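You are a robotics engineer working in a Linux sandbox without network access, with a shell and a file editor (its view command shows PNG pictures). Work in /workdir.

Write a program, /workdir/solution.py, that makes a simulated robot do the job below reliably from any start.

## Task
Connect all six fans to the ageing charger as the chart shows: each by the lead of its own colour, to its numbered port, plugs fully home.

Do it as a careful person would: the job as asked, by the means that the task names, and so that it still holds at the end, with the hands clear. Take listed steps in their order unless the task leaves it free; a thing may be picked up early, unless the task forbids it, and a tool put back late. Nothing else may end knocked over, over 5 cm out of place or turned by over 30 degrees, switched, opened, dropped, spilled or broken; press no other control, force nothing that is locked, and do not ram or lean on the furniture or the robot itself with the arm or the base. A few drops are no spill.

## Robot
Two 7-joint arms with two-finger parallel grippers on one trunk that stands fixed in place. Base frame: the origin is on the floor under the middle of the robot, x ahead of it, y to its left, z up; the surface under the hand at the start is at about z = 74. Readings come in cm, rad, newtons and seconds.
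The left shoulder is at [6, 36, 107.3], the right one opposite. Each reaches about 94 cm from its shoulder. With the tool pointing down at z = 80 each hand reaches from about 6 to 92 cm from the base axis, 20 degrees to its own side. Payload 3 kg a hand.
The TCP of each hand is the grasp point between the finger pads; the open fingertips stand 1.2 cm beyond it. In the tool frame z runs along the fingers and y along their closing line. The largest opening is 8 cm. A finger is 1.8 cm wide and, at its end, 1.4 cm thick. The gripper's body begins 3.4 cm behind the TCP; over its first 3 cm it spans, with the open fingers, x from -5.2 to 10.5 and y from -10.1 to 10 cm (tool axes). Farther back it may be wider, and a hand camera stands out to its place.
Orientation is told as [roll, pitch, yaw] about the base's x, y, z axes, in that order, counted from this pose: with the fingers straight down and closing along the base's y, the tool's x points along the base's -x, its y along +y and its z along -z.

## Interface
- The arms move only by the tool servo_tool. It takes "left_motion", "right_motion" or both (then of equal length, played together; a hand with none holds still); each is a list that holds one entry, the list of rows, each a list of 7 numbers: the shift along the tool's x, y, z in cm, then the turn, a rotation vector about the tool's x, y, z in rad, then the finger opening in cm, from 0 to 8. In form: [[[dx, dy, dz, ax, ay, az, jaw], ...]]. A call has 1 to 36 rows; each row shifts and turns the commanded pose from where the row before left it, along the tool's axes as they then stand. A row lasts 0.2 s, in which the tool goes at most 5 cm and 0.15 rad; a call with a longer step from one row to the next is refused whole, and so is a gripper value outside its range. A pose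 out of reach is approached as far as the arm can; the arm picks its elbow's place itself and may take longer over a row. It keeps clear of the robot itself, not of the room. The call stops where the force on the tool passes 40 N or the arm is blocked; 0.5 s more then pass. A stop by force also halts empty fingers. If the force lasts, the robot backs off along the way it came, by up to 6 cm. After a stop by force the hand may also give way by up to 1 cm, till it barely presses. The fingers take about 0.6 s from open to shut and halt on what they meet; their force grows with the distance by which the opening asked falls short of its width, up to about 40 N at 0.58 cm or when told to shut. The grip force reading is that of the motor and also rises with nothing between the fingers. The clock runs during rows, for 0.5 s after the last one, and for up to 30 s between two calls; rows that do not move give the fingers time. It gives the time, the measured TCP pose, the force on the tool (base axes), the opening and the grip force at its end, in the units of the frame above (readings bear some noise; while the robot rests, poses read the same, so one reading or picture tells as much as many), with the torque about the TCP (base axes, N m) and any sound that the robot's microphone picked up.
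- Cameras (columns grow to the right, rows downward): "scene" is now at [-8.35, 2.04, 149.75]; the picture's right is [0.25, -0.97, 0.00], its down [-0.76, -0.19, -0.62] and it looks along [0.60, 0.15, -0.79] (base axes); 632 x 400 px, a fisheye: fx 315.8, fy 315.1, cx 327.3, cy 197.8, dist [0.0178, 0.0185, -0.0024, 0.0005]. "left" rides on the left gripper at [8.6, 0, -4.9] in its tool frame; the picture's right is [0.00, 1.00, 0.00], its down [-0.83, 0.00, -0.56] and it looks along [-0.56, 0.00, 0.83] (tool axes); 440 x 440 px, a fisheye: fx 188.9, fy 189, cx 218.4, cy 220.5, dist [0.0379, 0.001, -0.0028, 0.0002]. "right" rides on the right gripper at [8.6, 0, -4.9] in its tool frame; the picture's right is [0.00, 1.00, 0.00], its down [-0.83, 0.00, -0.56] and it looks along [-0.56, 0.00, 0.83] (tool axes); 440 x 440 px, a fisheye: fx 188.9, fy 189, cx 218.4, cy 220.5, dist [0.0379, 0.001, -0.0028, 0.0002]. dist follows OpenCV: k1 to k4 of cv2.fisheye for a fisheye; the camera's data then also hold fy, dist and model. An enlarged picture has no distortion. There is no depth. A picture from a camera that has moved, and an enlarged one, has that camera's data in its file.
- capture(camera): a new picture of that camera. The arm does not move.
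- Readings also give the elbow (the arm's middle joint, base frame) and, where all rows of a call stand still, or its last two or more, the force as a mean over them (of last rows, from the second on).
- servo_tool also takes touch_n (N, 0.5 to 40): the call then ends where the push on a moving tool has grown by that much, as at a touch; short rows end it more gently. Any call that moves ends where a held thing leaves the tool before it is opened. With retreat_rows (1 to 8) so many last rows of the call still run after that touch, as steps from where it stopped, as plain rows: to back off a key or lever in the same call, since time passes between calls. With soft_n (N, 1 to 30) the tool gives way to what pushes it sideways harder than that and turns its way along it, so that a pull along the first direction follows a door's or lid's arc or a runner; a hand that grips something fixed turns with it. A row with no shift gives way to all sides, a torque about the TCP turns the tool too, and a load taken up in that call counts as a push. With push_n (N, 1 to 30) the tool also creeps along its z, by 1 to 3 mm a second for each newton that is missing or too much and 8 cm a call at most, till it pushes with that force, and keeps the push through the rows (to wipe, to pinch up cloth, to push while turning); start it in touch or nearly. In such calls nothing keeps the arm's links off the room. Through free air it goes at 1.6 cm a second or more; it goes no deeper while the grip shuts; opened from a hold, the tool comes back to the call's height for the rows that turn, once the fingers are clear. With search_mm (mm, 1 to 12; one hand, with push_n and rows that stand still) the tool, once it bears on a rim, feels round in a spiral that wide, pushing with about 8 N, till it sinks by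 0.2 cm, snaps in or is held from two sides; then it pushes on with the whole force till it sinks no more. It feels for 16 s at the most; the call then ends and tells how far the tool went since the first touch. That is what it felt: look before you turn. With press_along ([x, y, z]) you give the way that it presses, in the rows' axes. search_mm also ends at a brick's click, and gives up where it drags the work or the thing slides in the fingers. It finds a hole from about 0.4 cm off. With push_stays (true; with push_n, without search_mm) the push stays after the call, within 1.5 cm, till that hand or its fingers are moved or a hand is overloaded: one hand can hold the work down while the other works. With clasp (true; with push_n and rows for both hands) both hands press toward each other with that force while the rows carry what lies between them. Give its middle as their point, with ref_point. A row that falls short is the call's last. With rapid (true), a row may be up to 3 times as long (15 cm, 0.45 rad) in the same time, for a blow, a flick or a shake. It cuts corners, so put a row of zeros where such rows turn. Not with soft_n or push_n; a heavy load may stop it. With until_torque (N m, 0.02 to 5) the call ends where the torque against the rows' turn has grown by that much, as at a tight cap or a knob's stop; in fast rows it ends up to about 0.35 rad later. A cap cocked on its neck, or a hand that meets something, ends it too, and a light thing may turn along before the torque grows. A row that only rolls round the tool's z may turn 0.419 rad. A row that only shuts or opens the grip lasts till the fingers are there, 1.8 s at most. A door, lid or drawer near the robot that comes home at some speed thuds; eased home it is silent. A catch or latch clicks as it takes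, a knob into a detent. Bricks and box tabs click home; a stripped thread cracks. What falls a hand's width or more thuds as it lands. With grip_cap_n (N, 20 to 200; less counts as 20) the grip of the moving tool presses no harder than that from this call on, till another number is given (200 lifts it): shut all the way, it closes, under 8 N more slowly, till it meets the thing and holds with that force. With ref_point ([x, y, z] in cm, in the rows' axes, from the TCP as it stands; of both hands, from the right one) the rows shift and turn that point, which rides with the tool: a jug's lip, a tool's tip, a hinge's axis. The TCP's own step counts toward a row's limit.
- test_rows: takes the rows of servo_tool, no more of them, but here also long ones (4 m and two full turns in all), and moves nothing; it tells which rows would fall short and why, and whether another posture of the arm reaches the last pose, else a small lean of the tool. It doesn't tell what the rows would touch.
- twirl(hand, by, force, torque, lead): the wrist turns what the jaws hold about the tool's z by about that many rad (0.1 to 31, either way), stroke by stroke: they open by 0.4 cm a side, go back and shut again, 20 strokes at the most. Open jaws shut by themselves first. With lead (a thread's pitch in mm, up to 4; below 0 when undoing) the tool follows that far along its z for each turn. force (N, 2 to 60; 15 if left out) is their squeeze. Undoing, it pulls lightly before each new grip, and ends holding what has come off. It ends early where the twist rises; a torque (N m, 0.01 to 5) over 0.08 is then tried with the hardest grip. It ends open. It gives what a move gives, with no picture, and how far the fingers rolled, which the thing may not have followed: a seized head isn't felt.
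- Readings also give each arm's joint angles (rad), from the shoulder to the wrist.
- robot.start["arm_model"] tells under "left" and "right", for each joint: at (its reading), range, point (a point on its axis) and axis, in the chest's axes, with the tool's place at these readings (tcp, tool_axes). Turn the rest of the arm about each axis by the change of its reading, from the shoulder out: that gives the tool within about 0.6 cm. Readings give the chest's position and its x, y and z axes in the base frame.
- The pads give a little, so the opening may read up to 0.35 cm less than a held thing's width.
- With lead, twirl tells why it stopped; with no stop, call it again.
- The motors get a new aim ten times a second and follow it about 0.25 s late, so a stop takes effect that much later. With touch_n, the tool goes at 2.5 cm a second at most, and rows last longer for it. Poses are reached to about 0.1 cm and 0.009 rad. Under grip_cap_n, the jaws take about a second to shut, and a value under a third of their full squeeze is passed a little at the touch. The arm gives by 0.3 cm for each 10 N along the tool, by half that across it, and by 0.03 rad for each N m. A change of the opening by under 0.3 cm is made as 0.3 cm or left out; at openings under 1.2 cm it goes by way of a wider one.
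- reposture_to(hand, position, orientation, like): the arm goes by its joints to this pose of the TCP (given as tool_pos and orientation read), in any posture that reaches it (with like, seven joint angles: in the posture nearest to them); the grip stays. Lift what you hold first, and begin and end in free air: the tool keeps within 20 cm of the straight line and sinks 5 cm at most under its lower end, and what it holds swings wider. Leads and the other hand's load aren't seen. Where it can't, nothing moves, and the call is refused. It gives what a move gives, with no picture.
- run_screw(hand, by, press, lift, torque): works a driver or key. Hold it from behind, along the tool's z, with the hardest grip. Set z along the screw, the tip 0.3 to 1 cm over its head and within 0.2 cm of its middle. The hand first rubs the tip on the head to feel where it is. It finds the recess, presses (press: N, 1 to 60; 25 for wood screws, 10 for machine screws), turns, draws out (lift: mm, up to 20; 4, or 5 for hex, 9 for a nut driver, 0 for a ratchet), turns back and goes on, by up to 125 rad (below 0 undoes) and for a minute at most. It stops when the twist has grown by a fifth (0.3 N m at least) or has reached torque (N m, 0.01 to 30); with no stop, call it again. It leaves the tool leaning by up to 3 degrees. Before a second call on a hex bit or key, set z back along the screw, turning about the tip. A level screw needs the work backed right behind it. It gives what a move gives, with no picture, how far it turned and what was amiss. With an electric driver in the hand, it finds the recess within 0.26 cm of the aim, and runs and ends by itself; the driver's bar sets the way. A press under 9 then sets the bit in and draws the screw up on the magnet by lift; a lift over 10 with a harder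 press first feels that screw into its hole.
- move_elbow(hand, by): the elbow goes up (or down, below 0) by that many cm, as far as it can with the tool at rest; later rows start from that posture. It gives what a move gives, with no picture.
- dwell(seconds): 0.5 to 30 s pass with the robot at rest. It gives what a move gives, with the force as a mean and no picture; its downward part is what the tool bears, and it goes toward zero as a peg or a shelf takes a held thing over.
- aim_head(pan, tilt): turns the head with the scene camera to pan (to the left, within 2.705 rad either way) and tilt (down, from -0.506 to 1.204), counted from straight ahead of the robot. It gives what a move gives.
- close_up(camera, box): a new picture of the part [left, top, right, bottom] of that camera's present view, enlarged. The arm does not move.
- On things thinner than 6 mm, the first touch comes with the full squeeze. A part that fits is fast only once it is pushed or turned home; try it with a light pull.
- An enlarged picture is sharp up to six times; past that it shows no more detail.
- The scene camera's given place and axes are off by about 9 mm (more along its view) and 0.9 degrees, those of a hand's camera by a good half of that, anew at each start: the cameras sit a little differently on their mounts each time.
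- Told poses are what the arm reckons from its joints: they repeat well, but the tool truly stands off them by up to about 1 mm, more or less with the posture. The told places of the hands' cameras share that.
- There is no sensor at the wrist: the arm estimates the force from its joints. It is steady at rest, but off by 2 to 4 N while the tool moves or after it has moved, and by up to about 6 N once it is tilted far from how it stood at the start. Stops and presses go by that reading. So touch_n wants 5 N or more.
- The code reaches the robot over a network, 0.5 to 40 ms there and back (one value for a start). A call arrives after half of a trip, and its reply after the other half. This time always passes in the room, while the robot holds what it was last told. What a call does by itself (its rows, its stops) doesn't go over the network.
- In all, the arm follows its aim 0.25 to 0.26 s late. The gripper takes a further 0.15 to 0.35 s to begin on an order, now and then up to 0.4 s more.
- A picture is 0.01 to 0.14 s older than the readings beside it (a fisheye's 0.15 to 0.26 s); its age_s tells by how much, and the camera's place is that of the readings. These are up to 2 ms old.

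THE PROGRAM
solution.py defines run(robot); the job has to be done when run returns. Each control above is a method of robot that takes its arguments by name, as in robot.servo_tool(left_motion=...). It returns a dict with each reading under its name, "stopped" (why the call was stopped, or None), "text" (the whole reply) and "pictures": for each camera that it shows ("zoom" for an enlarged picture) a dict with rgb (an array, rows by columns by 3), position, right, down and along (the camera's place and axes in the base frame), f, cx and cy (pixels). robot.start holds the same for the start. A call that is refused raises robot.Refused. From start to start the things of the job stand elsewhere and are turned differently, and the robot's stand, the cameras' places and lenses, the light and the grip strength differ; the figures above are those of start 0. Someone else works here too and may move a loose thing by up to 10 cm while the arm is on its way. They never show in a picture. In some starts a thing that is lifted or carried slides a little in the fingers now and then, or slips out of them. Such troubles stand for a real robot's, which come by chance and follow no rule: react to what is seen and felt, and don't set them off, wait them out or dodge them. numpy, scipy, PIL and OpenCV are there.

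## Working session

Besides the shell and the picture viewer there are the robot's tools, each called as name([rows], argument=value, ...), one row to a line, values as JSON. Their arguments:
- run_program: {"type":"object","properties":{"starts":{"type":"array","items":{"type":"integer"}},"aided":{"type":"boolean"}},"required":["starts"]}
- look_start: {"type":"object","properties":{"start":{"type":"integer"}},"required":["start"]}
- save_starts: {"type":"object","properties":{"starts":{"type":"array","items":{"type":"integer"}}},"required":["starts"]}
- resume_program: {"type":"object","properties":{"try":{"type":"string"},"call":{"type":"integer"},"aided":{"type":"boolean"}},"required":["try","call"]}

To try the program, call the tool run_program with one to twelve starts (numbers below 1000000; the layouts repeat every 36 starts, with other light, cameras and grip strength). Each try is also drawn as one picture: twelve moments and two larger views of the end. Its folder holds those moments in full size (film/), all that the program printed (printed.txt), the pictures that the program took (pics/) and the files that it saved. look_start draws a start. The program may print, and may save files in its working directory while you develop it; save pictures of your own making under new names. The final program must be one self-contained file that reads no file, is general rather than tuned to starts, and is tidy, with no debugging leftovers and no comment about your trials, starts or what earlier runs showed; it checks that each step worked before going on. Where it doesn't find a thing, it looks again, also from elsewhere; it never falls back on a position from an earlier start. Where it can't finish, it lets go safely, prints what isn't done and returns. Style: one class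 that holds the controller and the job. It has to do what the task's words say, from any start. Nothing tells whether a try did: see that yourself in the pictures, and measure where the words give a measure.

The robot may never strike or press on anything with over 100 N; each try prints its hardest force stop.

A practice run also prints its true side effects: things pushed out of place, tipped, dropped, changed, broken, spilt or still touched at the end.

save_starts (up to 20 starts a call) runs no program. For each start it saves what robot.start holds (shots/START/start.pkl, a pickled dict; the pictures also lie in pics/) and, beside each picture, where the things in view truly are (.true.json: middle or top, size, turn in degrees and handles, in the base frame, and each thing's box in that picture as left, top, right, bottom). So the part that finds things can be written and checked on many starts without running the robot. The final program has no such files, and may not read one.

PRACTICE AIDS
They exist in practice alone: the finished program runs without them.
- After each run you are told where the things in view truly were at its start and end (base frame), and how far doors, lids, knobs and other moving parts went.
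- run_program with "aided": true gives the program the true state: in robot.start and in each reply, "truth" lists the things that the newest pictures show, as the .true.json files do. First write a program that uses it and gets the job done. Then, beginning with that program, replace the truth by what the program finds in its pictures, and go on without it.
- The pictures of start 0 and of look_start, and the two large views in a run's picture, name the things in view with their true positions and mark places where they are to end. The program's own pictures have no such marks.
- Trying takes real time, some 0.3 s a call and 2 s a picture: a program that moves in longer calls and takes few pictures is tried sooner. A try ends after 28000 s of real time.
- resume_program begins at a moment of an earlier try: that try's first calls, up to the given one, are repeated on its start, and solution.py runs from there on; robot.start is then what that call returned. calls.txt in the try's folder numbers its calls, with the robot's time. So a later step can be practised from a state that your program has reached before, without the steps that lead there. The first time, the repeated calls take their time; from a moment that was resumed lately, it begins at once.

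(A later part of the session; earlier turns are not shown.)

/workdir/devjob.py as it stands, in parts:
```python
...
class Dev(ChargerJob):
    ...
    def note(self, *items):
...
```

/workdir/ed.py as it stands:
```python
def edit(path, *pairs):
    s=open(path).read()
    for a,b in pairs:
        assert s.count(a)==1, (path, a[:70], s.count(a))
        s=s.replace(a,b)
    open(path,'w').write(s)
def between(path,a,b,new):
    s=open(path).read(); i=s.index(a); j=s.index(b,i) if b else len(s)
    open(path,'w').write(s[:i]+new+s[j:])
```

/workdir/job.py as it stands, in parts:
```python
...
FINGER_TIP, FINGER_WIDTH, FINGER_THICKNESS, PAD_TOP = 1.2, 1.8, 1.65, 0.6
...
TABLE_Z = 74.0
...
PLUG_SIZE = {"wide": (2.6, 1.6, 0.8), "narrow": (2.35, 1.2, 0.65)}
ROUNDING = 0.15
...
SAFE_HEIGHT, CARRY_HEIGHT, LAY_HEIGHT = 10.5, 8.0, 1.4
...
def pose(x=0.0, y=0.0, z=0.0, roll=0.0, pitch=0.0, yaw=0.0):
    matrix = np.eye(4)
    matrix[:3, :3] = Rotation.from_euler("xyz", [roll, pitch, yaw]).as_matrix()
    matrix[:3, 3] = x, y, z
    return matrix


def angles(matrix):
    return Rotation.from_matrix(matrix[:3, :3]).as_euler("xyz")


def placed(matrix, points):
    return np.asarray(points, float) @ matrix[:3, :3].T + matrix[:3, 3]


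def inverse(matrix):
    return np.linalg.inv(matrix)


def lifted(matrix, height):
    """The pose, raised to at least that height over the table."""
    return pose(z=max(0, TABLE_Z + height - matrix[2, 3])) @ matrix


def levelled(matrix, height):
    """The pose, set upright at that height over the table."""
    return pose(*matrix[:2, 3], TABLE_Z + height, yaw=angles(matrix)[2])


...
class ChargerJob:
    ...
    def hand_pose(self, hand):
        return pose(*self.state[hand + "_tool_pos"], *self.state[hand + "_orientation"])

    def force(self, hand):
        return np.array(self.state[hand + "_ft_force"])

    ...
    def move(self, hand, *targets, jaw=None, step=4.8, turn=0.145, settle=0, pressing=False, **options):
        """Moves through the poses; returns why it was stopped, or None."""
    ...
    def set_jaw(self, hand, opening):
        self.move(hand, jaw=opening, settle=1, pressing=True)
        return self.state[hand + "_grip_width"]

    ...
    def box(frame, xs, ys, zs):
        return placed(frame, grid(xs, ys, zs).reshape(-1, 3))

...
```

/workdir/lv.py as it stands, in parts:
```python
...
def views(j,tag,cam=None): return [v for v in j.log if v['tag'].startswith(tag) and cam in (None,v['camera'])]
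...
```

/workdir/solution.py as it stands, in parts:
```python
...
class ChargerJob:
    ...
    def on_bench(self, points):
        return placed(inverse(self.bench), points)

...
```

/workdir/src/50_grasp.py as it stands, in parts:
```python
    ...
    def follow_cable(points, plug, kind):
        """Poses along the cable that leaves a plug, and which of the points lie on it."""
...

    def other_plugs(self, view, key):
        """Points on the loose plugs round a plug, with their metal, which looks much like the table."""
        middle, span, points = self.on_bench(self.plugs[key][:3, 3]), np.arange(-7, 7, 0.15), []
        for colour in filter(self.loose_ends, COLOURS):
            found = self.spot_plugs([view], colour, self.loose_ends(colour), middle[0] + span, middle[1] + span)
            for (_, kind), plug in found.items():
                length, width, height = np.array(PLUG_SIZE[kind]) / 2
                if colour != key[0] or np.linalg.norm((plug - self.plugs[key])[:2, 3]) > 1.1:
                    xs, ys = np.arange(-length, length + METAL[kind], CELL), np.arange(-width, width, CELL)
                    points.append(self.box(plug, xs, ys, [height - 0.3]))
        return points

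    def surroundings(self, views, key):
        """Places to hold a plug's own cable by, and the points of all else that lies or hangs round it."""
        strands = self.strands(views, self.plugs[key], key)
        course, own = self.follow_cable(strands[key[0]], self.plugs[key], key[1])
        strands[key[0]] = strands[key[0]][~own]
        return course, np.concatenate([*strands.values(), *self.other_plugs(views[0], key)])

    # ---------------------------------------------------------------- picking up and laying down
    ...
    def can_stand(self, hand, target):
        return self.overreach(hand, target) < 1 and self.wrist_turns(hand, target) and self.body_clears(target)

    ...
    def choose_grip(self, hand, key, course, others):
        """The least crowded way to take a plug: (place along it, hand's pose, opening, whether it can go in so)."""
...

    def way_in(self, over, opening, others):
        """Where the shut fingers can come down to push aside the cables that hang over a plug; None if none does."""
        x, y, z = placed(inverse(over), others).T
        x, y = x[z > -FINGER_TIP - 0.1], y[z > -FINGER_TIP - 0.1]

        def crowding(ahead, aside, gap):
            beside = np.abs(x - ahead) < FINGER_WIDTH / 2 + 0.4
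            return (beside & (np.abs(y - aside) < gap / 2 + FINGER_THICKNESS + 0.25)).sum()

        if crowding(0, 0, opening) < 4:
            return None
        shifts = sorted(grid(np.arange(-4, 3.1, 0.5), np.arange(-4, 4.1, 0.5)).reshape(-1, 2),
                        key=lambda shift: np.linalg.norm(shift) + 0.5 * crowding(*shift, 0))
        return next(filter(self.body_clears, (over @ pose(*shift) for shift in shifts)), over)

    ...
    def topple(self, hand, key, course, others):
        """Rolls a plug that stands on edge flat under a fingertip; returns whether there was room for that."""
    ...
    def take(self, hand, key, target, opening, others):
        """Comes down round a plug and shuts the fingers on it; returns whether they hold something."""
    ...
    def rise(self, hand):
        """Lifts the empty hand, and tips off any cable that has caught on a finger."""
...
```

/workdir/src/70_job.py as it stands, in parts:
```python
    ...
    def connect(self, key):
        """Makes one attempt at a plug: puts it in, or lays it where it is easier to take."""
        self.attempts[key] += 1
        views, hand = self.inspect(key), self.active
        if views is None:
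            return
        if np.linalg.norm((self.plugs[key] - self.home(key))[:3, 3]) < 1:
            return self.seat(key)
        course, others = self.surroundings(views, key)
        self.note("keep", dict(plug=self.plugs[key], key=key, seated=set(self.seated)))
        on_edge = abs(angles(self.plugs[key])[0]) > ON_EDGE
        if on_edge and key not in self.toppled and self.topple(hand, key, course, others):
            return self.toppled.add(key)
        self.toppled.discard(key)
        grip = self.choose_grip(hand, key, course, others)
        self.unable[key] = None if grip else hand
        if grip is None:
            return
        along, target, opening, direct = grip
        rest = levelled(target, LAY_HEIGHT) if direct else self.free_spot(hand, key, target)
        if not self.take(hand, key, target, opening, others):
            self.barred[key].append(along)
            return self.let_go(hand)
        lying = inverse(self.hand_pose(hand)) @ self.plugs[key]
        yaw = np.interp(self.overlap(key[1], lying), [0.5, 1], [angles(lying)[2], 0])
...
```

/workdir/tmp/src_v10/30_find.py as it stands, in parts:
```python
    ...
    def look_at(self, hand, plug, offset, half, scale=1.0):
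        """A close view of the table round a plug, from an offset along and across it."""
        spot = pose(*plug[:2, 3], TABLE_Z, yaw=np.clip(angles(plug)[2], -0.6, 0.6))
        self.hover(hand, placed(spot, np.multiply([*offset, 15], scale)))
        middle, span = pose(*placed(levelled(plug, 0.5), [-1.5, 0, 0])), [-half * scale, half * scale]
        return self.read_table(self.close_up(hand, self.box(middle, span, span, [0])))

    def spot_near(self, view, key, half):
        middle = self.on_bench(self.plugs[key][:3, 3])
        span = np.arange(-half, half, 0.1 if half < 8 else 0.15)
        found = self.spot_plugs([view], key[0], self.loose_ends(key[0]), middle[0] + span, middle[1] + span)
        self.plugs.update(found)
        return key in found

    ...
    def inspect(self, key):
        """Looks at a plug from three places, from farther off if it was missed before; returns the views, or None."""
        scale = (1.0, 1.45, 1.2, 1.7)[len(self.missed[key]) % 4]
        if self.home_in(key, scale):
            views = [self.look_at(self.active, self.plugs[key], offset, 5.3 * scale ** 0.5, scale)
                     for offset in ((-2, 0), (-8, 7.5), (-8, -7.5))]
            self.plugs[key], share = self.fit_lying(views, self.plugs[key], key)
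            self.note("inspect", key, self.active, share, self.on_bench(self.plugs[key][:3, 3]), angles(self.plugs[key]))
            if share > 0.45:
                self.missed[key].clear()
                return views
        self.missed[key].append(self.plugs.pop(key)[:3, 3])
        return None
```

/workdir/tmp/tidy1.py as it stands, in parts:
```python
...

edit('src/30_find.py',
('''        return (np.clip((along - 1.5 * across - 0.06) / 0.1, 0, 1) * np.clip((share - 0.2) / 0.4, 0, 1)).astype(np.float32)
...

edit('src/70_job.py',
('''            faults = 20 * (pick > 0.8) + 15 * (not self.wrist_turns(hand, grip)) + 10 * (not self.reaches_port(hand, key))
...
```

```bash
cd /workdir && cat src/40_fit.py src/60_insert.py; cat devtail.py t3.py t7.py mkfinal.py mkres.py
```

```text
    # ---------------------------------------------------------------- a plug's exact pose

    @staticmethod
    def shells(kind):
        """Points on the plug's rounded body, on its sleeve, and round the cable that leaves it."""
        half = np.array(PLUG_SIZE[kind]) / 2
        ways = grid(*[np.linspace(0, 1, 4)] * 3).reshape(-1, 3)
        ways = ways[ways.max(1) == 1]
        corner = half - ROUNDING + ROUNDING * ways / np.linalg.norm(ways, axis=1, keepdims=True)
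        body = np.concatenate([corner * signs for signs in itertools.product((1, -1), repeat=3)])
        ring = np.array([[0, np.cos(turn), np.sin(turn)] for turn in np.linspace(0, 2 * np.pi, 24, endpoint=False)])
        sleeve, cable = (np.concatenate([ring * radius - [half[0] + back, 0, 0] for back, radius in ends])
                         for ends in (((0, 0.3), (0.8, 0.24)), ((0.75, 0.27), (3, 0.7))))
        return body, sleeve, cable

    def outline(self, view, plug, kind):
        """Points of the plug, in its own axes, that lie on its outline in a view, and the outline's normals."""
        shells = self.shells(kind)
        pixels = [self.project(view, placed(plug, shell)).astype(np.float32) for shell in shells]
        hulls = [cv2.convexHull(spots, returnPoints=False)[:, 0] for spots in pixels]
        points, normals = [], []
        for part, count in ((0, 80), (1, 24)):
            ring = np.append(hulls[part], hulls[part][0])
            others = [pixels[other][hulls[other]] for other in range(len(shells)) if other != part]
            edges = np.diff(pixels[part][ring], axis=0)
            run = np.append(0, np.cumsum(np.linalg.norm(edges, axis=1)))
            for at in np.linspace(0, run[-1], count, endpoint=False):
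                point = [np.interp(at, run, axis) for axis in shells[part][ring].T]
                spot = tuple(float(np.interp(at, run, axis)) for axis in pixels[part][ring].T)
                if all(cv2.pointPolygonTest(other, spot, True) < -3 for other in others):
                    edge = edges[np.searchsorted(run, at, "right") - 1]
                    points.append(point)
                    normals.append(np.array([edge[1], -edge[0]]) / np.linalg.norm(edge))
        return np.array(points), np.array(normals)

    def likeness(self, view, plug, key):
        """How much each pixel looks like the plug that is near this pose; None if nothing there has its colour."""
        colour, kind = key
        bright, tint = self.tints(view)
        core = self.box(plug, *(np.linspace(-0.45, 0.45, 7) * size for size in PLUG_SIZE[kind]))
        pixels = self.project(view, core)[None]
        brights, tints = self.sample(bright, pixels)[0], self.sample(tint, pixels)[0]
        if colour == "white":
            own = (np.linalg.norm(tints, axis=1) < 0.22) & (brights > 0.75 * np.percentile(brights, 85))
        else:
            own = self.hue_match(tints, 3.0, colour) > 0.5
        if own.mean() < 0.15:
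            return None
        level, usual = np.median(brights[own]), np.median(tints[own], 0)
        if colour == "white":
            return np.exp(-((tint - usual) ** 2).sum(2) / 0.2 ** 2) * np.clip((bright / level - 0.42) / 0.45, 0, 1)
        strength = np.linalg.norm(usual)
        along = tint @ usual / strength
        across = np.maximum((tint ** 2).sum(2) - along ** 2, 0)
        return (np.exp(-across / (0.1 + 0.08 * strength) ** 2) * np.clip((along / strength - 0.3) / 0.5, 0, 1)
                * np.clip(bright / level / 0.3, 0, 1)).astype(np.float32)

    def edges(self, view, like, plug, kind, reach, hidden):
        """Pairs points of the plug's outline with the edges that the view shows within reach of them."""
        points, normals = self.outline(view, plug, kind)
        shown = ~hidden(placed(plug, points)) if hidden else np.ones(len(points), bool)
        points, normals = points[shown], normals[shown]
        pixels = self.project(view, placed(plug, points))
        scale = view["f"] / placed(inverse(view["pose"]), plug[:3, 3])[2]
        steps = np.arange(-reach * scale - 3, reach * scale + 3, 0.25)
        lines = pixels[:, None] + normals[:, None] * steps[:, None]
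        colours = self.sample(view["rgb"].astype(np.float32), lines)
        slope = np.linalg.norm(ndimage.gaussian_filter1d(colours, 4, axis=1, order=1), axis=2)
        inside = self.sample(like, lines)
        fall = np.nan_to_num(np.clip(inside[:, :-24] - inside[:, 24:], 0, 1))
        score = slope[:, 12:-12] * np.minimum(fall, 0.5) * np.exp(-(steps[12:-12] / scale / reach) ** 2)
        rows, best = np.arange(len(points)), score.argmax(1)
        clear = fall[rows, best] > 0.15
        return points[clear], normals[clear] / scale, lines[rows, best + 12][clear], len(points)

    def fit_plug(self, views, likes, plug, kind, trust, hidden=None, pivot=0.0):
        """Fits the plug's outline to the views; returns its pose and the share of the outline that is borne out."""
        def moved(values):
            return plug @ pose(x=pivot) @ pose(*values) @ pose(x=-pivot)

        def gaps(values):
            return np.concatenate([((self.project(view, placed(moved(values), points)) - pixels) * normals).sum(1)
                                   for view, (points, normals, pixels, _) in zip(views, found)])

        def misses(values):
            scaled = gaps(values) / (reach / 4)
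            return np.append(np.sign(scaled) * np.sqrt(np.log1p(scaled ** 2)), values / trust)

        values = np.zeros(6)
        for reach in (0.4, 0.3, 0.2, 0.12, 0.08):
            found = [self.edges(view, like, moved(values), kind, reach, hidden) for view, like in zip(views, likes)]
            values = least_squares(misses, values, x_scale="jac", ftol=1e-4).x
        return moved(values), (np.abs(gaps(values)) < 0.04).sum() / max(1, sum(count for *_, count in found))

    def rough_fit(self, views, guess, key):
        """Shifts a plug's pose, along the first view's ray and sideways, to where all views show its colour."""
        core = grid(*(np.linspace(-0.45, 0.45, 5) * size for size in PLUG_SIZE[key[1]])).reshape(-1, 3)
        masks = [np.interp(self.loose_mask(view, key[0]), [0, 0.4, 1], [-1.5, 0.8, 1]).astype(np.float32)
                 for view in views]

        def likeliest(guesses):
            points = np.array([placed(guess, core) for guess in guesses])
            score = sum(self.seen_at(view, points, mask).mean(1) for view, mask in zip(views, masks))
            return guesses[(score - 0.4 * np.abs(np.array(guesses)[:, 2, 0])).argmax()]

        for rises in (np.arange(-0.15, 9, 0.25), np.arange(-0.45, 0.46, 0.15)):
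            ray = views[0]["pose"][:3, 3] - guess[:3, 3]
            guess = likeliest([pose(*ray / ray[2] * rise + guess[:3, 3], *angles(guess) + [0, pitch, 0])
                               for rise in rises for pitch in (0, 0.25, -0.25, 0.5, -0.5)])
            level = levelled(guess, guess[2, 3] - TABLE_Z)
            guess = likeliest([pose(*placed(level, [x, y, 0]), *angles(guess) + [0, 0, yaw])
                               for x in (0, 0.25, -0.25, 0.5, -0.5, 1, -1) for y in (0, 0.2, -0.2, 0.4, -0.4)
                               for yaw in (0, 0.15, -0.15, 0.3, -0.3)])
        return guess

    def fit_lying(self, views, rough, key):
        """The pose of a loose plug from several views, and the share of its outline that they bear out."""
        best = rough, 0.0
        for roll, yaw in ((0, 0), (0, np.pi), (0.8, 0), (-0.8, 0), (1.5, 0), (1.5, np.pi)):
            guess = self.rough_fit(views, rough @ pose(roll=roll, yaw=yaw), key)
            likes = [self.likeness(view, guess, key) for view in views]
            if any(like is None for like in likes):
                continue
            for view, like in zip(views, likes):
                like[~np.isin(self.labels(view, guess, key), [BARE, ITSELF, COLOURS.index(key[0])])] = np.nan
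            plug, share = self.fit_plug(views, likes, guess, key[1], [1, 1, 1, 0.3, 0.3, 0.3])
            if share > best[1] + 0.03:
                best = plug @ pose(roll=np.pi * (plug[2, 2] < 0)), share
            if best[1] > (0.9 if best[0][2, 3] < TABLE_Z + PLUG_SIZE[key[1]][2] / 2 + 0.12 else 0.98):
                break
        return best

    # ---------------------------------------------------------------- plugging in

    def holding(self, hand, kind):
        return -0.36 < self.state[hand + "_grip_width"] - PLUG_SIZE[kind][1] < 0.08

    @staticmethod
    def overlap(kind, held):
        """The length of a plug, from its rear, that the fingers reach along."""
        return FINGER_WIDTH / 2 + PLUG_SIZE[kind][0] / 2 - held[0, 3]

    def measure_held(self, hand, key, held, port):
        """Looks at the held plug and its port; returns its pose in the hand (None if it isn't there) and the view."""
        kind = key[1]
        corners = self.box(self.hand_pose(hand) @ held, [-2.8, 2.2], [-1.6, 1.6], [-0.8, 0.8])
        view = self.close_up(hand, np.concatenate([corners, self.box(port, [0], [-1.2, 1.2], [-0.8, 0.8])]))
        fingers, gap = view["hand"], self.state[hand + "_grip_width"]

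        def hidden(points):
            rays = view["pose"][:3, 3] + (points - view["pose"][:3, 3]) * np.linspace(0.6, 1, 60)[:, None, None]
            x, y, z = np.moveaxis(placed(inverse(fingers), rays), -1, 0)
            return ((np.abs(x) < 1.0) & (z > -1.3) & (np.abs(y) - gap / 2 > np.where(z < PAD_TOP, -0.1, 0.7))).any(0)

        best = None, 0.25
        for slide in (0, -0.5, -1, 0.4):
            guess, overlap = fingers @ held @ pose(x=slide), self.overlap(kind, held) - slide
            like = self.likeness(view, guess, key)
            if like is not None and best[1] < 0.85:
                roll = 0.01 if gap < PLUG_SIZE[kind][1] - 0.05 else 0.1
                trust = [0.15, 0.05, 0.04, roll, 0.025, np.interp(overlap, [0.5, 1], [0.06, 0.005])]
                pivot = (overlap - PLUG_SIZE[kind][0]) / 2
                plug, share = self.fit_plug([view], [like], guess, kind, trust, hidden, pivot)
                if share > best[1] + 0.15:
                    best = inverse(fingers) @ plug, share
                elif best[0] is None:
                    best = held, best[1]
        self.note("held", best[1], gap, *((best[0][:3, 3], angles(best[0])) if best[0] is not None else ()), "prior", held[:3, 3], angles(held))
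        self.note("keep", dict(held=held, fit=held if best[0] is None else best[0], key=key))
        return best[0], view

    def push_on(self, hand, goal, first, limit, rim=-np.inf):
        """Pushes toward a pose in short steps, steering against the arm's give, till a plug snaps in or meets the rim.

        Returns the depth that it reached before the push grew hard enough to slide a plug in the fingers.
        """
        ahead, trim, hardest, gently = self.bench[:3, 0], np.zeros(3), 0, first
        self.snapped = False
        for depth in np.arange(first, 1.9, 0.25):
            force = self.force(hand)
            miss = (goal - self.hand_pose(hand))[:3, 3] + 0.02 * (force - np.clip(force, -3, 3))
            trim += 0.75 * (miss - ahead * (miss @ ahead))
            stopped = self.move(hand, pose(*ahead * depth + trim) @ goal, step=0.13, settle=1, pressing=True)
            reached, hardest = (self.hand_pose(hand) - goal)[:3, 3] @ ahead, max(hardest, -self.force(hand) @ ahead)
            self.note("step", depth, (inverse(goal) @ self.hand_pose(hand))[:3, 3], angles(inverse(goal) @ self.hand_pose(hand))[1], self.force(hand), self.snapped)
            if hardest < 20:
                gently = reached
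            too_hard = hardest > (11.5 if reached < rim else limit)
            if stopped or too_hard or reached > 0.45 or (self.snapped and depth > 0.5):
                break
        self.note("push", [gently, hardest], (inverse(goal) @ self.hand_pose(hand))[:3, 3], self.force(hand), "snap" if self.snapped else None)
        self.move(hand, pose(*ahead * (reached + 0.15)) @ goal, step=0.5, settle=1, pressing=True)
        return gently

    def push_in(self, hand, key, held, port):
        """Pushes the held plug into the port from just before it; returns whether it is in far enough to stay."""
        metal = METAL[key[1]]
        goal = port @ pose(x=-PLUG_SIZE[key[1]][0] / 2) @ inverse(held)

        def at(depth):
            return pose(*port[:3, 0] * depth) @ goal

        self.move(hand, at(-metal - 0.5), step=0.8, settle=2)
        depth = self.push_on(hand, goal, -metal, 25, 0.18 - metal)
        if self.snapped or (key[1] == "wide" and depth > -0.5):
            return True
        self.move(hand, at(-metal - 1.5), step=0.5, settle=1, pressing=True)
        return False

    def withdraw(self, hand, key):
        """Slides the fingers off the plug in its port, presses it home if it has not snapped in yet, and rises."""
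        opening = PLUG_SIZE[key[1]][1] + (0.2 if self.has_neighbour(key) else 0.6)
        self.set_jaw(hand, max(self.state[hand + "_grip_width"] + 0.33, opening))
        if self.has_neighbour(key) or not self.snapped:
            back = placed(inverse(self.behind(key, 0.9)), self.aim[hand][:3, 3])[0]
            self.move(hand, self.drawn_back(self.aim[hand], back), step=0.4, settle=1, pressing=True)
            if not self.snapped:
                self.press_back(hand, key, True)
                self.in_doubt |= not self.snapped
        self.rise(hand)

    def fit_to_push(self, key, held):
        most = 0.65 if self.has_neighbour(key) else 2.3
        return np.abs(angles(held)).max() < 0.23 and 0.15 < self.overlap(key[1], held) < most

    def plug_in(self, hand, key, held):
        """Takes the held plug to its port and pushes it in; returns whether it is home."""
        kind = key[1]
        port = self.bench @ self.ports[key]
        standoff = port @ pose(x=-2.1 - METAL[kind] - PLUG_SIZE[kind][0] / 2)
        if self.move(hand, lifted(standoff @ inverse(held), CARRY_HEIGHT), step=3):
            return False
        for rise in (0.08, 0.25, -0.08):
            if self.move(hand, standoff @ inverse(held), step=1.5, settle=STILL) or not self.holding(hand, kind):
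                return False
            held, view = self.measure_held(hand, key, held, port)
            if held is None or not self.fit_to_push(key, held):
                return False
            mouth = self.find_port(view, port[:3, 3], kind, (0.35, 0.3))
            self.note("mouth", None if mouth is None else mouth - port[:3, 3])
            shift = np.zeros(3) if mouth is None else mouth - port[:3, 3]
            if self.push_in(hand, key, held, pose(*shift) @ port @ pose(z=rise)):
                self.withdraw(hand, key)
                return True
        return False

    def behind(self, key, gap):
        """The pose of the hand with the fingers that far behind a plug in its port."""
        return self.home(key) @ pose(-PLUG_SIZE[key[1]][0] / 2 - FINGER_WIDTH / 2 - gap, 0, 0.8)

    def press_back(self, hand, key, firmly):
        """Presses on the back of a plug in its port, with a finger either side of its sleeve."""
        self.move(hand, self.behind(key, 0.9), step=0.4, settle=1, pressing=True)
        self.set_jaw(hand, 0.72)
        self.note("pressing", key)
        self.push_on(hand, self.behind(key, 0), -0.25, 27 if firmly else 12)
        self.move(hand, self.behind(key, 0.7), step=0.6, settle=1, pressing=True)
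        self.set_jaw(hand, 1.4)

    def press_home(self, hand, key, plug):
        """Comes down astride the cable of a plug that was seen at this pose in its port, and presses it home."""
        self.use(hand)
        self.presses[key] += 1
        cable = placed(plug, [-PLUG_SIZE[key[1]][0] / 2 - FINGER_WIDTH / 2 - 1, 0, 0])
        before = pose(*cable, yaw=angles(self.bench)[2]) @ pose(z=0.8)
        way = self.raised(hand, SAFE_HEIGHT), lifted(before, SAFE_HEIGHT), before @ pose(z=2.5)
        if not (self.move(hand, *way, jaw=1.6) or self.move(hand, before, step=0.4, touch_n=7, settle=1)):
            self.press_back(hand, key, self.seat_error(key, plug)[0] > 0.05)
        self.rise(hand)

    def seat_error(self, key, plug):
        """How far a plug stands out of its port, how far beside its middle, and how far it is askew."""
        off, nose = inverse(self.home(key)) @ plug, [PLUG_SIZE[key[1]][0] / 2, 0, 0]
        front = placed(off, nose) - nose
        return -front[0], np.abs(front[1:]).max(), np.abs(angles(off)[1:]).max()

    def fit_seated(self, views, key):
        """The pose of a plug in its port, judged by its rear; None if it isn't there."""
        home = self.home(key)
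        likes = [self.likeness(view, home, key) for view in views]
        if any(like is None for like in likes):
            return None
        for out in (0, 0.55):
            plug, share = self.fit_plug(views, likes, home @ pose(x=-out), key[1], [0.3, 0.1, 0.1, 0.05, 0.1, 0.1],
                                        lambda points: placed(inverse(home), points)[:, 0] > 0.3)
            self.note("seat", key, share, placed(inverse(home) @ plug, [PLUG_SIZE[key[1]][0] / 2, 0, 0]) - [PLUG_SIZE[key[1]][0] / 2, 0, 0], angles(inverse(home) @ plug))
            if share > 0.5 and self.seat_error(key, plug)[1] < 0.5:
                return plug
        return None

    def check_group(self, keys, ports, distance, sides):
        """Looks at the plugs in a group of ports and marks those that need a press; returns those it doesn't see."""
        middle = np.mean(ports, 0) - [1.5, 0, 0]
        hand = min(HANDS, key=lambda hand: self.overreach(hand, self.bench @ pose(*middle)))
        self.use(hand)
        views, unseen = [], []
        for aside in sides:
            self.hover(hand, placed(self.bench, [-distance, middle[1] + aside, 18]))
            views.append(self.close_up(hand, [self.box(self.home(key), [-3, 2], [-2, 2], [0]) for key in keys]))
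        for key in keys:
            plug = self.fit_seated(views, key)
            if plug is None:
                unseen.append(key)
                continue
            out, _, askew = self.seat_error(key, plug)
            if max(out - 0.05, askew - 0.08) > 0.04 * self.presses[key]:
                self.slack[key] = hand, plug
        return unseen

    def check_ports(self):
        """Looks at all plugs that should be in, twice where in doubt; a missing one will be sought below its port."""
        self.slack, self.in_doubt = {}, False
        for ports in (FAN_PORTS[:3], CHARGER_PORTS[:3], CHARGER_PORTS[3:], FAN_PORTS[3:]):
            keys = [key for key in self.seated if tuple(self.ports[key][:3, 3]) in ports]
            for distance, sides in ((6, (-4, 4)), (10, (-7, 7))):
                if keys:
                    keys = self.check_group(keys, ports, distance, sides)
            for key in keys:
                self.seated.remove(key)
                self.plugs[key] = levelled(self.home(key) @ pose(x=-2), 0.4)


import pickle, time, zlib, base64, copy
np.set_printoptions(precision=3, suppress=True, linewidth=200)


class Dev(ChargerJob):
    def __init__(self, robot):
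        super().__init__(robot)
        self.calls = 0
        self.begin(robot)

    def begin(self, robot):
        self.robot, self.state = robot, robot.start
        self.log, self.snaps, self.tag = [], {}, ""
        self.out = open("notes.txt", "w")

    @classmethod
    def resumed(cls, robot, blob):
        job = cls.__new__(cls)
        job.__dict__.update(pickle.loads(zlib.decompress(base64.b64decode(blob))))
        job.begin(robot)
        return job

    def snap(self):
        data = {k: v for k, v in self.__dict__.items() if k not in ("robot", "note", "out", "log", "snaps", "state", "survey")}
        data["lens"] = {h: dict(l, rgb=np.zeros_like(l["rgb"])) for h, l in self.lens.items()}
        self.snaps[self.calls] = base64.b64encode(zlib.compress(pickle.dumps(data))).decode()

    def call(self, control, **arguments):
        self.calls += 1
        stopped = super().call(control, **arguments)
        if self.state.get("heard") and "snap" not in str(self.state["heard"]):
            self.note("heard", self.state["heard"])
        if stopped:
            self.note("stopped", stopped[:18], "LIMIT" if "limit" in stopped else "touch" if "as much" in stopped else stopped[18:150], arguments.get("touch_n"))
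            if "blocked" in stopped and self.active:
                self.note("joints", self.state[self.active + "_joint angles"], self.state[self.active + "_elbow"])
        return stopped

    def note(self, *items):
        if items[0] == "keep":
            return self.log[-1].update(items[1])
        if items[0] == "=====":
            self.tag = " ".join(items[1])
            items += (self.state["left_elbow"][2], self.state["right_elbow"][2])
            self.snap()
        self.out.write(" ".join(map(str, [f"{self.state['t']:.0f} #{self.calls}", *[round(float(i), 3) if isinstance(i, (float, np.floating)) else i for i in items]])) + '\n')
        self.out.flush()

    def as_view(self, camera, picture):
        view = super().as_view(camera, picture)
        self.calls += 1
        self.log.append(dict(view, tag=self.tag, bench=self.bench, t=self.state["t"], call=self.calls, width=self.state.get(camera + "_grip_width")))
        return view

    def dump(self):
        data = {k: v for k, v in self.__dict__.items() if k not in ("robot", "note", "out")}
        pickle.dump(data, open("log.pkl", "wb"))


def run(robot):
    job = Dev(robot)
    t0 = time.time()
    try:
        job.tag = "survey"
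        job.run()
        job.tag = "end"
        job.close_up("scene", job.box(job.bench, [-30, 5], [-36, 36], [0]), job.capture("scene"))
        print("seated", len(job.seated), "attempts", sum(job.attempts.values()), "real", round(time.time() - t0))
    finally:
        job.dump()


def run(robot):
    job = Dev.resumed(robot, BLOB)
    job.survey = lambda: True
    job.toppled = set()
    job.attempts.clear()
    job.posture = {"left": [0.269, -0.077, 0.087, 2.147, 0.007, 1.07, 0.353], "right": [0.045, -0.096, 0.054, 2.204, 0.005, 1.035, 0.098]}
    t0 = time.time()
    try:
        job.run()
        job.tag = "end"
        job.close_up("scene", job.box(job.bench, [-30, 5], [-36, 36], [0]), job.capture("scene"))
        print("seated", len(job.seated), "attempts", sum(job.attempts.values()), "real", round(time.time() - t0))
    finally:
        del job.survey
        job.dump()
import re, ast, subprocess, glob
text = "".join(open(f).read() for f in sorted(glob.glob("src/*.py")))
lines = [l for l in text.split("\n") if not re.match(r"\s*self\.note\(", l)]
text = "\n".join(lines).rstrip("\n") + "\n\n\ndef run(robot):\n    ChargerJob(robot).run()\n"
tree = ast.parse(text)
open("final.py", "w").write(text)
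assert "note" not in re.sub(r"notes those", "", text)
# unused locals, constants, methods, attributes
for fn in ast.walk(tree):
    if isinstance(fn, ast.FunctionDef):
        stores = {n.id for n in ast.walk(fn) if isinstance(n, ast.Name) and isinstance(n.ctx, ast.Store)} | {a.arg for a in fn.args.args}
        loads = {n.id for n in ast.walk(fn) if isinstance(n, ast.Name) and isinstance(n.ctx, ast.Load)}
        if stores - loads - {"_"}: print(fn.name, "unused", stores - loads - {"_"})
        if fn.name not in ("__init__",) and len(re.findall(r"\b" + fn.name + r"\b", text)) < 2: print("method unused", fn.name)
for name in set(re.findall(r"\b[A-Z][A-Z_]{2,}\b", text)):
    if len(re.findall(r"\b" + name + r"\b", text)) < 2: print("const", name)
for name in set(re.findall(r"self\.(\w+)", text)):
    if len(re.findall(r"self\." + name + r"\b", text)) < 2 and f"def {name}(" not in text: print("attr", name)
print(len(text.split("\n")), "lines; longest", max(map(len, text.split("\n"))), "; over 130:", sum(len(l) > 130 for l in text.split("\n")))
# mkres.py run call tail : build a resume program
import sys,pickle,subprocess,glob
run,call,tail=sys.argv[1],int(sys.argv[2]),sys.argv[3]
d=pickle.load(open(f'runs/{run}/log.pkl','rb'))
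print(sorted(d['snaps']))
open('tmp/tail.py','w').write(f'\nBLOB = "{d["snaps"][call]}"\n'+open(tail).read())
subprocess.run(['./build.sh','tmp/tail.py'])
```

```bash
cd /workdir && cp -r src tmp/src_v11 && cat > tmp/e1.py <<'EOF'
from ed import *
between('src/50_grasp.py', '    def topple(', '    def take(', '''    def topple(self, hand, key, course, others):
        """Rolls a plug that stands on edge flat under one fingertip; returns whether there was room for that."""
        plug, (_, width, height) = self.plugs[key], PLUG_SIZE[key[1]]
        level, roll, opening = levelled(plug @ pose(x=-0.2), 0), angles(plug)[0], width + 0.8
        bend = sum(placed(inverse(level), place[:3, 3])[1] for place in course[:4])
        side = np.copysign(1, roll if abs(roll) < 1.2 else bend)
        spans = [(ROUNDING - size / 2, size / 2 - ROUNDING) for size in (width, height)]
        edge = max(self.box(inverse(level) @ plug, [-0.2], *spans), key=lambda point: point[2] - 0.5 * side * point[1])
        fingertip = pose(0, -side * (0.4 + opening / 2), FINGER_TIP)
        over = level @ pose(0, edge[1], edge[2] + ROUNDING + 0.4, roll=-side * 0.12) @ fingertip
        end = level @ pose(0, side * 2.5, 0.5, roll=-side * 0.12) @ fingertip
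        self.note("topple", side, bend, [(self.can_stand(hand, at), self.way_in(at, opening, others) is None) for at in (over, end)])
        if not all(self.can_stand(hand, at) and self.way_in(at, opening, others) is None for at in (over, end)):
            return False
        self.set_jaw(hand, 3.5)
        if not self.move(hand, lifted(over, SAFE_HEIGHT), pose(z=3) @ over, pose(z=1) @ over, over, jaw=opening, settle=3):
            lag = pose(*(over - self.hand_pose(hand))[:3, 3])
            self.move(hand, pose(z=-1.2) @ lag @ over, step=0.2, touch_n=6, settle=1, pressing=True)
            for _ in range(8):
                self.aim[hand] = self.hand_pose(hand)
                onward = pose(*level[:3, 1] * 0.45 * side) @ self.aim[hand]
                stopped = self.move(hand, onward, step=0.1, push_n=8, settle=1, pressing=True)
                self.note("rolled", (inverse(level) @ self.hand_pose(hand) @ pose(0, side * opening / 2, -FINGER_TIP))[:3, 3], self.force(hand))
                if stopped or placed(self.hand_pose(hand), [0, side * opening / 2, -FINGER_TIP])[2] < TABLE_Z + 0.45:
                    break
        self.aim[hand] = self.hand_pose(hand)
        self.rise(hand)
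        return True

''')
EOF
PYTHONPATH=$PYTHONPATH:. python3 tmp/e1.py && cat ed.py && grep -n "#4[3-9][0-9] \|#5[0-9][0-9] " runs/061_start406/notes.txt | head -60
```

```text
def edit(path, *pairs):
    s=open(path).read()
    for a,b in pairs:
        assert s.count(a)==1, (path, a[:70], s.count(a))
        s=s.replace(a,b)
    open(path,'w').write(s)
def between(path,a,b,new):
    s=open(path).read(); i=s.index(a); j=s.index(b,i) if b else len(s)
    open(path,'w').write(s[:i]+new+s[j:])
230:565 #432 inspect ('purple', 'narrow') right 1.0 [-14.169 -13.154   0.414] [ 0.082  0.043 -1.165]
231:565 #432 grip (np.float64(0.0), -0.8, np.float64(0.16), np.float64(2.05), np.True_, array([-0.082,  0.   , -0.   ]))
232:565 #432 entry None
233:572 #435 down [-0.01  0.05 -0.  ] [-0.016  0.008 -0.039]
234:573 #436 took 1.12 [ 0.806  0.    -0.868]
235:573 #436 unhook 0.0
236:578 #440 held 1.0 1.12 [ 0.794  0.073 -0.838] [-0.001 -0.032  0.001] prior [ 0.806  0.    -0.868] [ 0.    -0.001  0.   ]
237:578 #440 mouth [-0.    0.13 -0.04]
238:582 #442 step -0.65 [-0.688 -0.013  0.001] -0.006 [-1.7  0.5 -0.1] False
239:583 #443 step -0.4 [-0.478 -0.013 -0.002] -0.004 [-4.7  0.6  2.8] False
240:584 #444 step -0.15 [-0.369 -0.013  0.022] -0.001 [-11.5   0.9   7.3] False
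241:585 #445 step 0.1 [-0.27  -0.023  0.045] 0.003 [-13.8   1.6   6. ] False
242:586 #446 step 0.35 [0.121 0.027 0.047] 0.002 [-9.4  0.1  4. ] True
243:587 #447 step 0.6 [0.161 0.017 0.049] 0.003 [-13.7   1.3   4.6] True
244:587 #447 push [np.float64(0.16203680173461857), np.float64(13.797531250435359)] [0.161 0.017 0.049] [-13.7   1.3   4.6] snap
245:591 #451 pads [0. 0.]
246:591 #451 ===== ('green', 'wide') 139.0 132.49
247:600 #459 inspect ('green', 'wide') right 0.996 [-3.455  5.136  0.43 ] [0.004 0.01  1.481]
248:600 #459 grip None
249:600 #459 ===== ('green', 'wide') 139.0 129.9
250:615 #468 inspect ('green', 'wide') left 0.992 [-3.435  5.115  0.438] [-0.003  0.005  1.48 ]
251:615 #468 grip None
252:615 #468 ===== ('green', 'wide') 118.3 139.8
253:630 #477 inspect ('green', 'wide') right 0.992 [-3.448  5.143  0.424] [-0.     0.006  1.483]
254:630 #477 grip None
255:630 #477 ===== ('green', 'wide') 138.82 129.78
256:645 #486 inspect ('green', 'wide') left 1.0 [-3.452  5.115  0.405] [0.009 0.015 1.479]
257:645 #486 grip None
258:645 #486 ===== ('pink', 'wide') 118.22 139.7
259:659 #495 inspect ('pink', 'wide') right 0.966 [ -3.852 -30.462   0.425] [0.052 0.003 0.006]
260:659 #495 grip (np.float64(0.0), -1.8, np.float64(0.12), np.float64(2.44), np.True_, array([-0.052,  0.   ,  0.   ]))
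261:659 #495 entry [ 0.  -0.5]
262:671 #504 down [-0.016  0.04  -0.001] [-0.044  0.04   0.008]
263:672 #505 took 1.0 [ 1.745  0.002 -0.897]
264:672 #505 unhook 0.0
265:674 #506 lay [ -5.65  -30.471   1.397] 0.006
266:681 #512 pads [0. 0.]
267:681 #512 ===== ('pink', 'wide') 138.6 135.11
268:689 #520 inspect ('pink', 'wide') right 0.957 [ -3.172 -30.125   0.442] [ 0.026 -0.001 -0.157]
269:689 #520 grip (np.float64(3.69), -4.0, np.float64(0.05), np.float64(1.4), False, array([-0.026, -0.001, -0.066]))
270:692 #522 anchor [-21.25 -27.  ] 18.0 False
271:692 #522 entry [ 0.  -0.5]
272:702 #529 down [ 0.001 -0.006  0.005] [-0.015  0.013  0.03 ]
273:703 #530 took 0.2 [ 4.798  0.066 -0.826]
274:703 #530 unhook 0.0
275:705 #531 lay [-11.358 -36.315   1.4  ] -0.533
276:714 #538 pads [0. 0.]
277:714 #538 ===== ('pink', 'wide') 138.6 136.8
278:723 #546 inspect ('pink', 'wide') right 1.0 [ -7.17  -38.666   0.494] [ 0.041  0.061 -0.495]
279:723 #546 grip (np.float64(0.0), -1.8, np.float64(0.29), np.float64(2.43), np.True_, array([-0.041,  0.   ,  0.   ]))
280:723 #546 entry None
281:729 #549 down [ 0.033  0.02  -0.051] [-0.023 -0.002 -0.044]
282:730 #550 took 1.51 [ 1.822  0.001 -0.833]
283:730 #550 unhook 0.0
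284:737 #554 held 1.0 1.51 [ 1.855  0.025 -0.822] [ 0.004 -0.008  0.007] prior [ 1.822  0.001 -0.833] [ 0.    -0.     0.001]
285:737 #554 mouth [-0.    0.04  0.01]
286:740 #556 step -0.9 [-0.966 -0.002  0.004] 0.001 [-2.4 -0.4  1.4] False
287:741 #557 step -0.65 [-0.786  0.019 -0.005] 0.002 [-4.8 -1.2  1.2] False
288:742 #558 step -0.4 [-0.666  0.039  0.016] 0.002 [-8.4 -1.7  2.2] False
289:743 #559 step -0.15 [-0.516  0.04  -0.033] 0.004 [-11.8  -1.1   3.1] False
```

```bash
cd /workdir && cat lv.py mv.py && python3 mv.py 061_start406 500 3 452-459
```

```text
import pickle,glob,numpy as np,importlib,sys
from dev import montage
def load(run):
    import devjob
    d=pickle.load(open(f'runs/{run}/log.pkl','rb'))
    j=devjob.Dev.__new__(devjob.Dev); j.__dict__.update(d)
    return j
def views(j,tag,cam=None): return [v for v in j.log if v['tag'].startswith(tag) and cam in (None,v['camera'])]
import json,cv2
def truth(s):
    th={}
    for f in glob.glob(f'shots/{s}/pics/*.true.json'):
        for t in json.load(open(f))['things']: th[t['name']]=t
    return th
def draw(j,v,plug,kind,like=None):
    im=v['rgb'].copy() if like is None else np.dstack([(np.clip(like,0,1)*255).astype(np.uint8)]*3).copy()
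    from devjob import placed
    pts,n=j.outline(v,plug,kind)
    for p in j.project(v,placed(plug,pts)): cv2.circle(im,(int(round(p[0]*16)),int(round(p[1]*16))),12,(255,0,0),-1,cv2.LINE_AA,4)
    return im
# mv.py run size cols call,call,... | tagprefix[:slice]
import sys,pickle,numpy as np,cv2,glob,os
from PIL import Image
run,size,cols,sel=sys.argv[1],int(sys.argv[2]),int(sys.argv[3]),sys.argv[4]
if '_' not in run: run=sorted(glob.glob(f'runs/*_start{run}'))[-1][5:]
calls=[l.split() for l in open(f'runs/{run}/calls.txt')]
pics=sorted(glob.glob(f'runs/{run}/pics/*.png'),key=lambda f:int(os.path.basename(f).split('_')[0]))
pics=[f for f in pics if not os.path.basename(f).startswith('000')]
shots=[int(c[0]) for c in calls if c[3] in('close_up','capture')]
by=dict(zip(shots[-len(pics):],pics))
want=[]
for s in sel.split(','):
    if '-' in s: a,b=map(int,s.split('-')); want+=[c for c in by if a<=c<=b]
    else: want.append(max(c for c in by if c<=int(s)))
ims=[]
for c in want:
    im=np.array(Image.open(by[c]).convert('RGB')); k=size/max(im.shape[:2])
    im=cv2.resize(im,None,fx=k,fy=k,interpolation=cv2.INTER_AREA if k<1 else cv2.INTER_CUBIC)
    cv2.putText(im,str(c),(4,14),0,0.5,(255,255,0),1,cv2.LINE_AA); ims.append(im)
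from dev import montage
montage(ims,'tmp/m.png',cols=cols); print(run,want,len(shots),len(pics))
061_start406 [453, 455, 457, 459] 251 251
```

View /workdir/tmp/m.png

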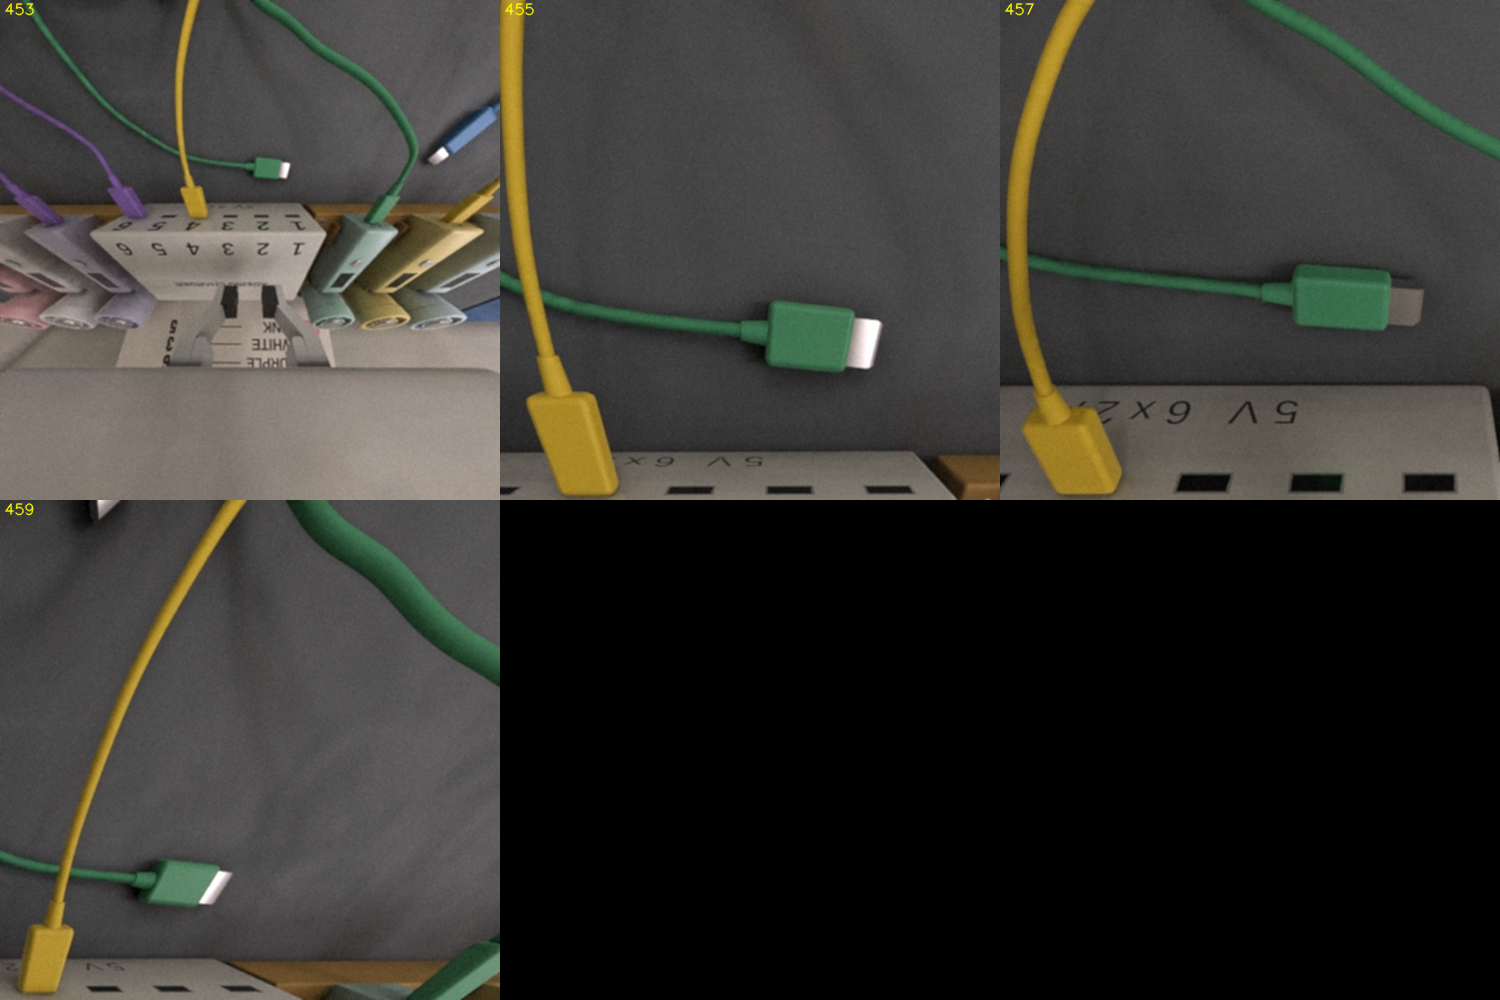

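```bash
cd /workdir && cat > tmp/e2.py <<'EOF'
from ed import *
edit('src/50_grasp.py',
('''    def other_plugs(self, view, key):
        """Points on the loose plugs round a plug, with their metal, which looks much like the table."""
        middle, span, points = self.on_bench(self.plugs[key][:3, 3]), np.arange(-7, 7, 0.15), []
''','''    def other_plugs(self, view, place, key):
        """Points on the other loose plugs round a place, with their metal, which looks much like the table."""
        middle, span, points = self.on_bench(place[:3, 3]), np.arange(-7, 7, 0.15), []
'''),
('''    def surroundings(self, views, key):
        """Places to hold a plug's own cable by, and the points of all else that lies or hangs round it."""
        strands = self.strands(views, self.plugs[key], key)
        course, own = self.follow_cable(strands[key[0]], self.plugs[key], key[1])
        strands[key[0]] = strands[key[0]][~own]
        return course, np.concatenate([*strands.values(), *self.other_plugs(views[0], key)])
''','''    def surroundings(self, views, plug, key):
        """Places to hold the cable by behind a plug at this pose, and the points of all else that is round it."""
        strands = self.strands(views, plug, key)
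        course, own = self.follow_cable(strands[key[0]], plug, key[1])
        strands[key[0]] = strands[key[0]][~own]
        return course, np.concatenate([*strands.values(), *self.other_plugs(views[0], plug, key)])
'''),
('''    def way_in(self, over, opening, others):''','''    def grip_farther(self, hand, key, course):
        """Follows the cable of a plug that no hand can get at; returns a way to take it, and what is round that."""
        grip, others, more = None, None, course
        while grip is None and more and len(course) < 20:
            stand_in = course[-1] @ pose(x=PLUG_SIZE[key[1]][0] / 2)
            more, others = self.surroundings(self.look_round(hand, stand_in), stand_in, key)
            course = course + more
            self.note("farther", [self.on_bench(place[:3, 3]) for place in more])
            grip = self.choose_grip(hand, key, course, others)
        return grip, others

    def way_in(self, over, opening, others):'''))
edit('src/30_find.py',
('''    def spot_near(self''','''    def look_round(self, hand, plug, scale=1.0):
        offsets = (-2, 0), (-8, 7.5), (-8, -7.5)
        return [self.look_at(hand, plug, offset, 5.3 * scale ** 0.5, scale) for offset in offsets]

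    def spot_near(self'''),
('''            views = [self.look_at(self.active, self.plugs[key], offset, 5.3 * scale ** 0.5, scale)
                     for offset in ((-2, 0), (-8, 7.5), (-8, -7.5))]
''','''            views = self.look_round(self.active, self.plugs[key], scale)
'''))
edit('src/70_job.py',
('self.surroundings(views, key)','self.surroundings(views, self.plugs[key], key)'),
('''        self.unable[key] = None if grip else hand
''','''        if grip is None and self.unable.get(key):
            grip, others = self.grip_farther(hand, key, course)
        self.unable[key] = None if grip else hand
'''))
EOF
PYTHONPATH=$PYTHONPATH:. python3 tmp/e2.py && python3 mkres.py 061_start406 451 t7.py && python3 -c "import ast;ast.parse(open('solution.py').read())"
```

```text
[33, 62, 83, 110, 138, 175, 206, 228, 255, 282, 310, 331, 358, 384, 420, 451, 459, 468, 477, 486, 512, 538, 567, 610, 618, 665, 701, 710, 719, 728, 737, 746, 755, 764, 773, 782, 791]
```

resume_program(try="runs/061_start406", call=451)

```text
start 406: the program ran to its end; ended at 1214 s after 425 calls; force stops 0; side effects: none; picture: runs/066_start406/film.png
truly, at the start (base frame, cm): blue charge lead middle [45.5, 21.7, 74.2]; blue wide plug middle [57.1, 13.9, 74.4], turned -116.0 degrees; blue narrow plug middle [58.8, 17.5, 74.4], turned -116.0 degrees; yellow charge lead middle [43.0, 8.3, 74.2]; yellow wide plug middle [56.7, 5.7, 74.4], turned -92.0 degrees; yellow narrow plug middle [56.8, 9.7, 74.4], turned -92.0 degrees; green charge lead middle [44.1, -1.9, 74.3]; green wide plug middle [58.2, -2.3, 74.4], turned -86.0 degrees; green narrow plug middle [57.3, 1.4, 74.4], turned -74.0 degrees; purple charge lead middle [45.0, -8.1, 74.2]; purple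 wide plug middle [58.2, -9.9, 74.4], turned -93.0 degrees; purple narrow plug middle [57.9, -13.7, 74.4], turned -101.0 degrees; white charge lead middle [44.2, -27.1, 74.2]; white wide plug middle [55.1, -18.4, 74.4], turned -60.0 degrees; white narrow plug middle [57.1, -21.8, 74.4], turned -60.0 degrees; pink charge lead middle [45.5, -41.6, 74.2]
truly, at the end (base frame, cm): blue charge lead middle [49.7, 8.8, 76.0]; blue wide plug middle [61.8, -3.5, 78.0], turned -90.0 degrees; blue narrow plug middle [61.9, 20.5, 78.9], turned -90.0 degrees; yellow charge lead middle [49.8, 2.3, 75.6]; yellow wide plug middle [61.7, -9.5, 78.0], turned -90.0 degrees; yellow narrow plug middle [61.9, 13.5, 79.0], turned -90.0 degrees; green charge lead middle [59.0, -1.8, 77.9]; green wide plug middle [59.8, 1.4, 75.1], turned 14.0 degrees; green narrow plug middle [61.9, 6.4, 79.0], turned -90.0 degrees; purple charge lead middle [53.8, -15.4, 76.0]; purple wide plug middle [61.7, -15.6, 78.0], turned -89.0 degrees; purple narrow plug middle [61.9, -22.4, 79.0], turned -91.0 degrees; white charge lead middle [51.5, -17.9, 75.9]; white wide plug middle [61.7, -6.6, 78.0], turned -87.0 degrees; white narrow plug middle [61.9, -29.4, 78.9], turned -91.0 degrees; pink charge lead middle [53.0, -24.0, 76.7]
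Not done: the green lead is not fully home in the charger.
seated 11 attempts 22 real 607
```

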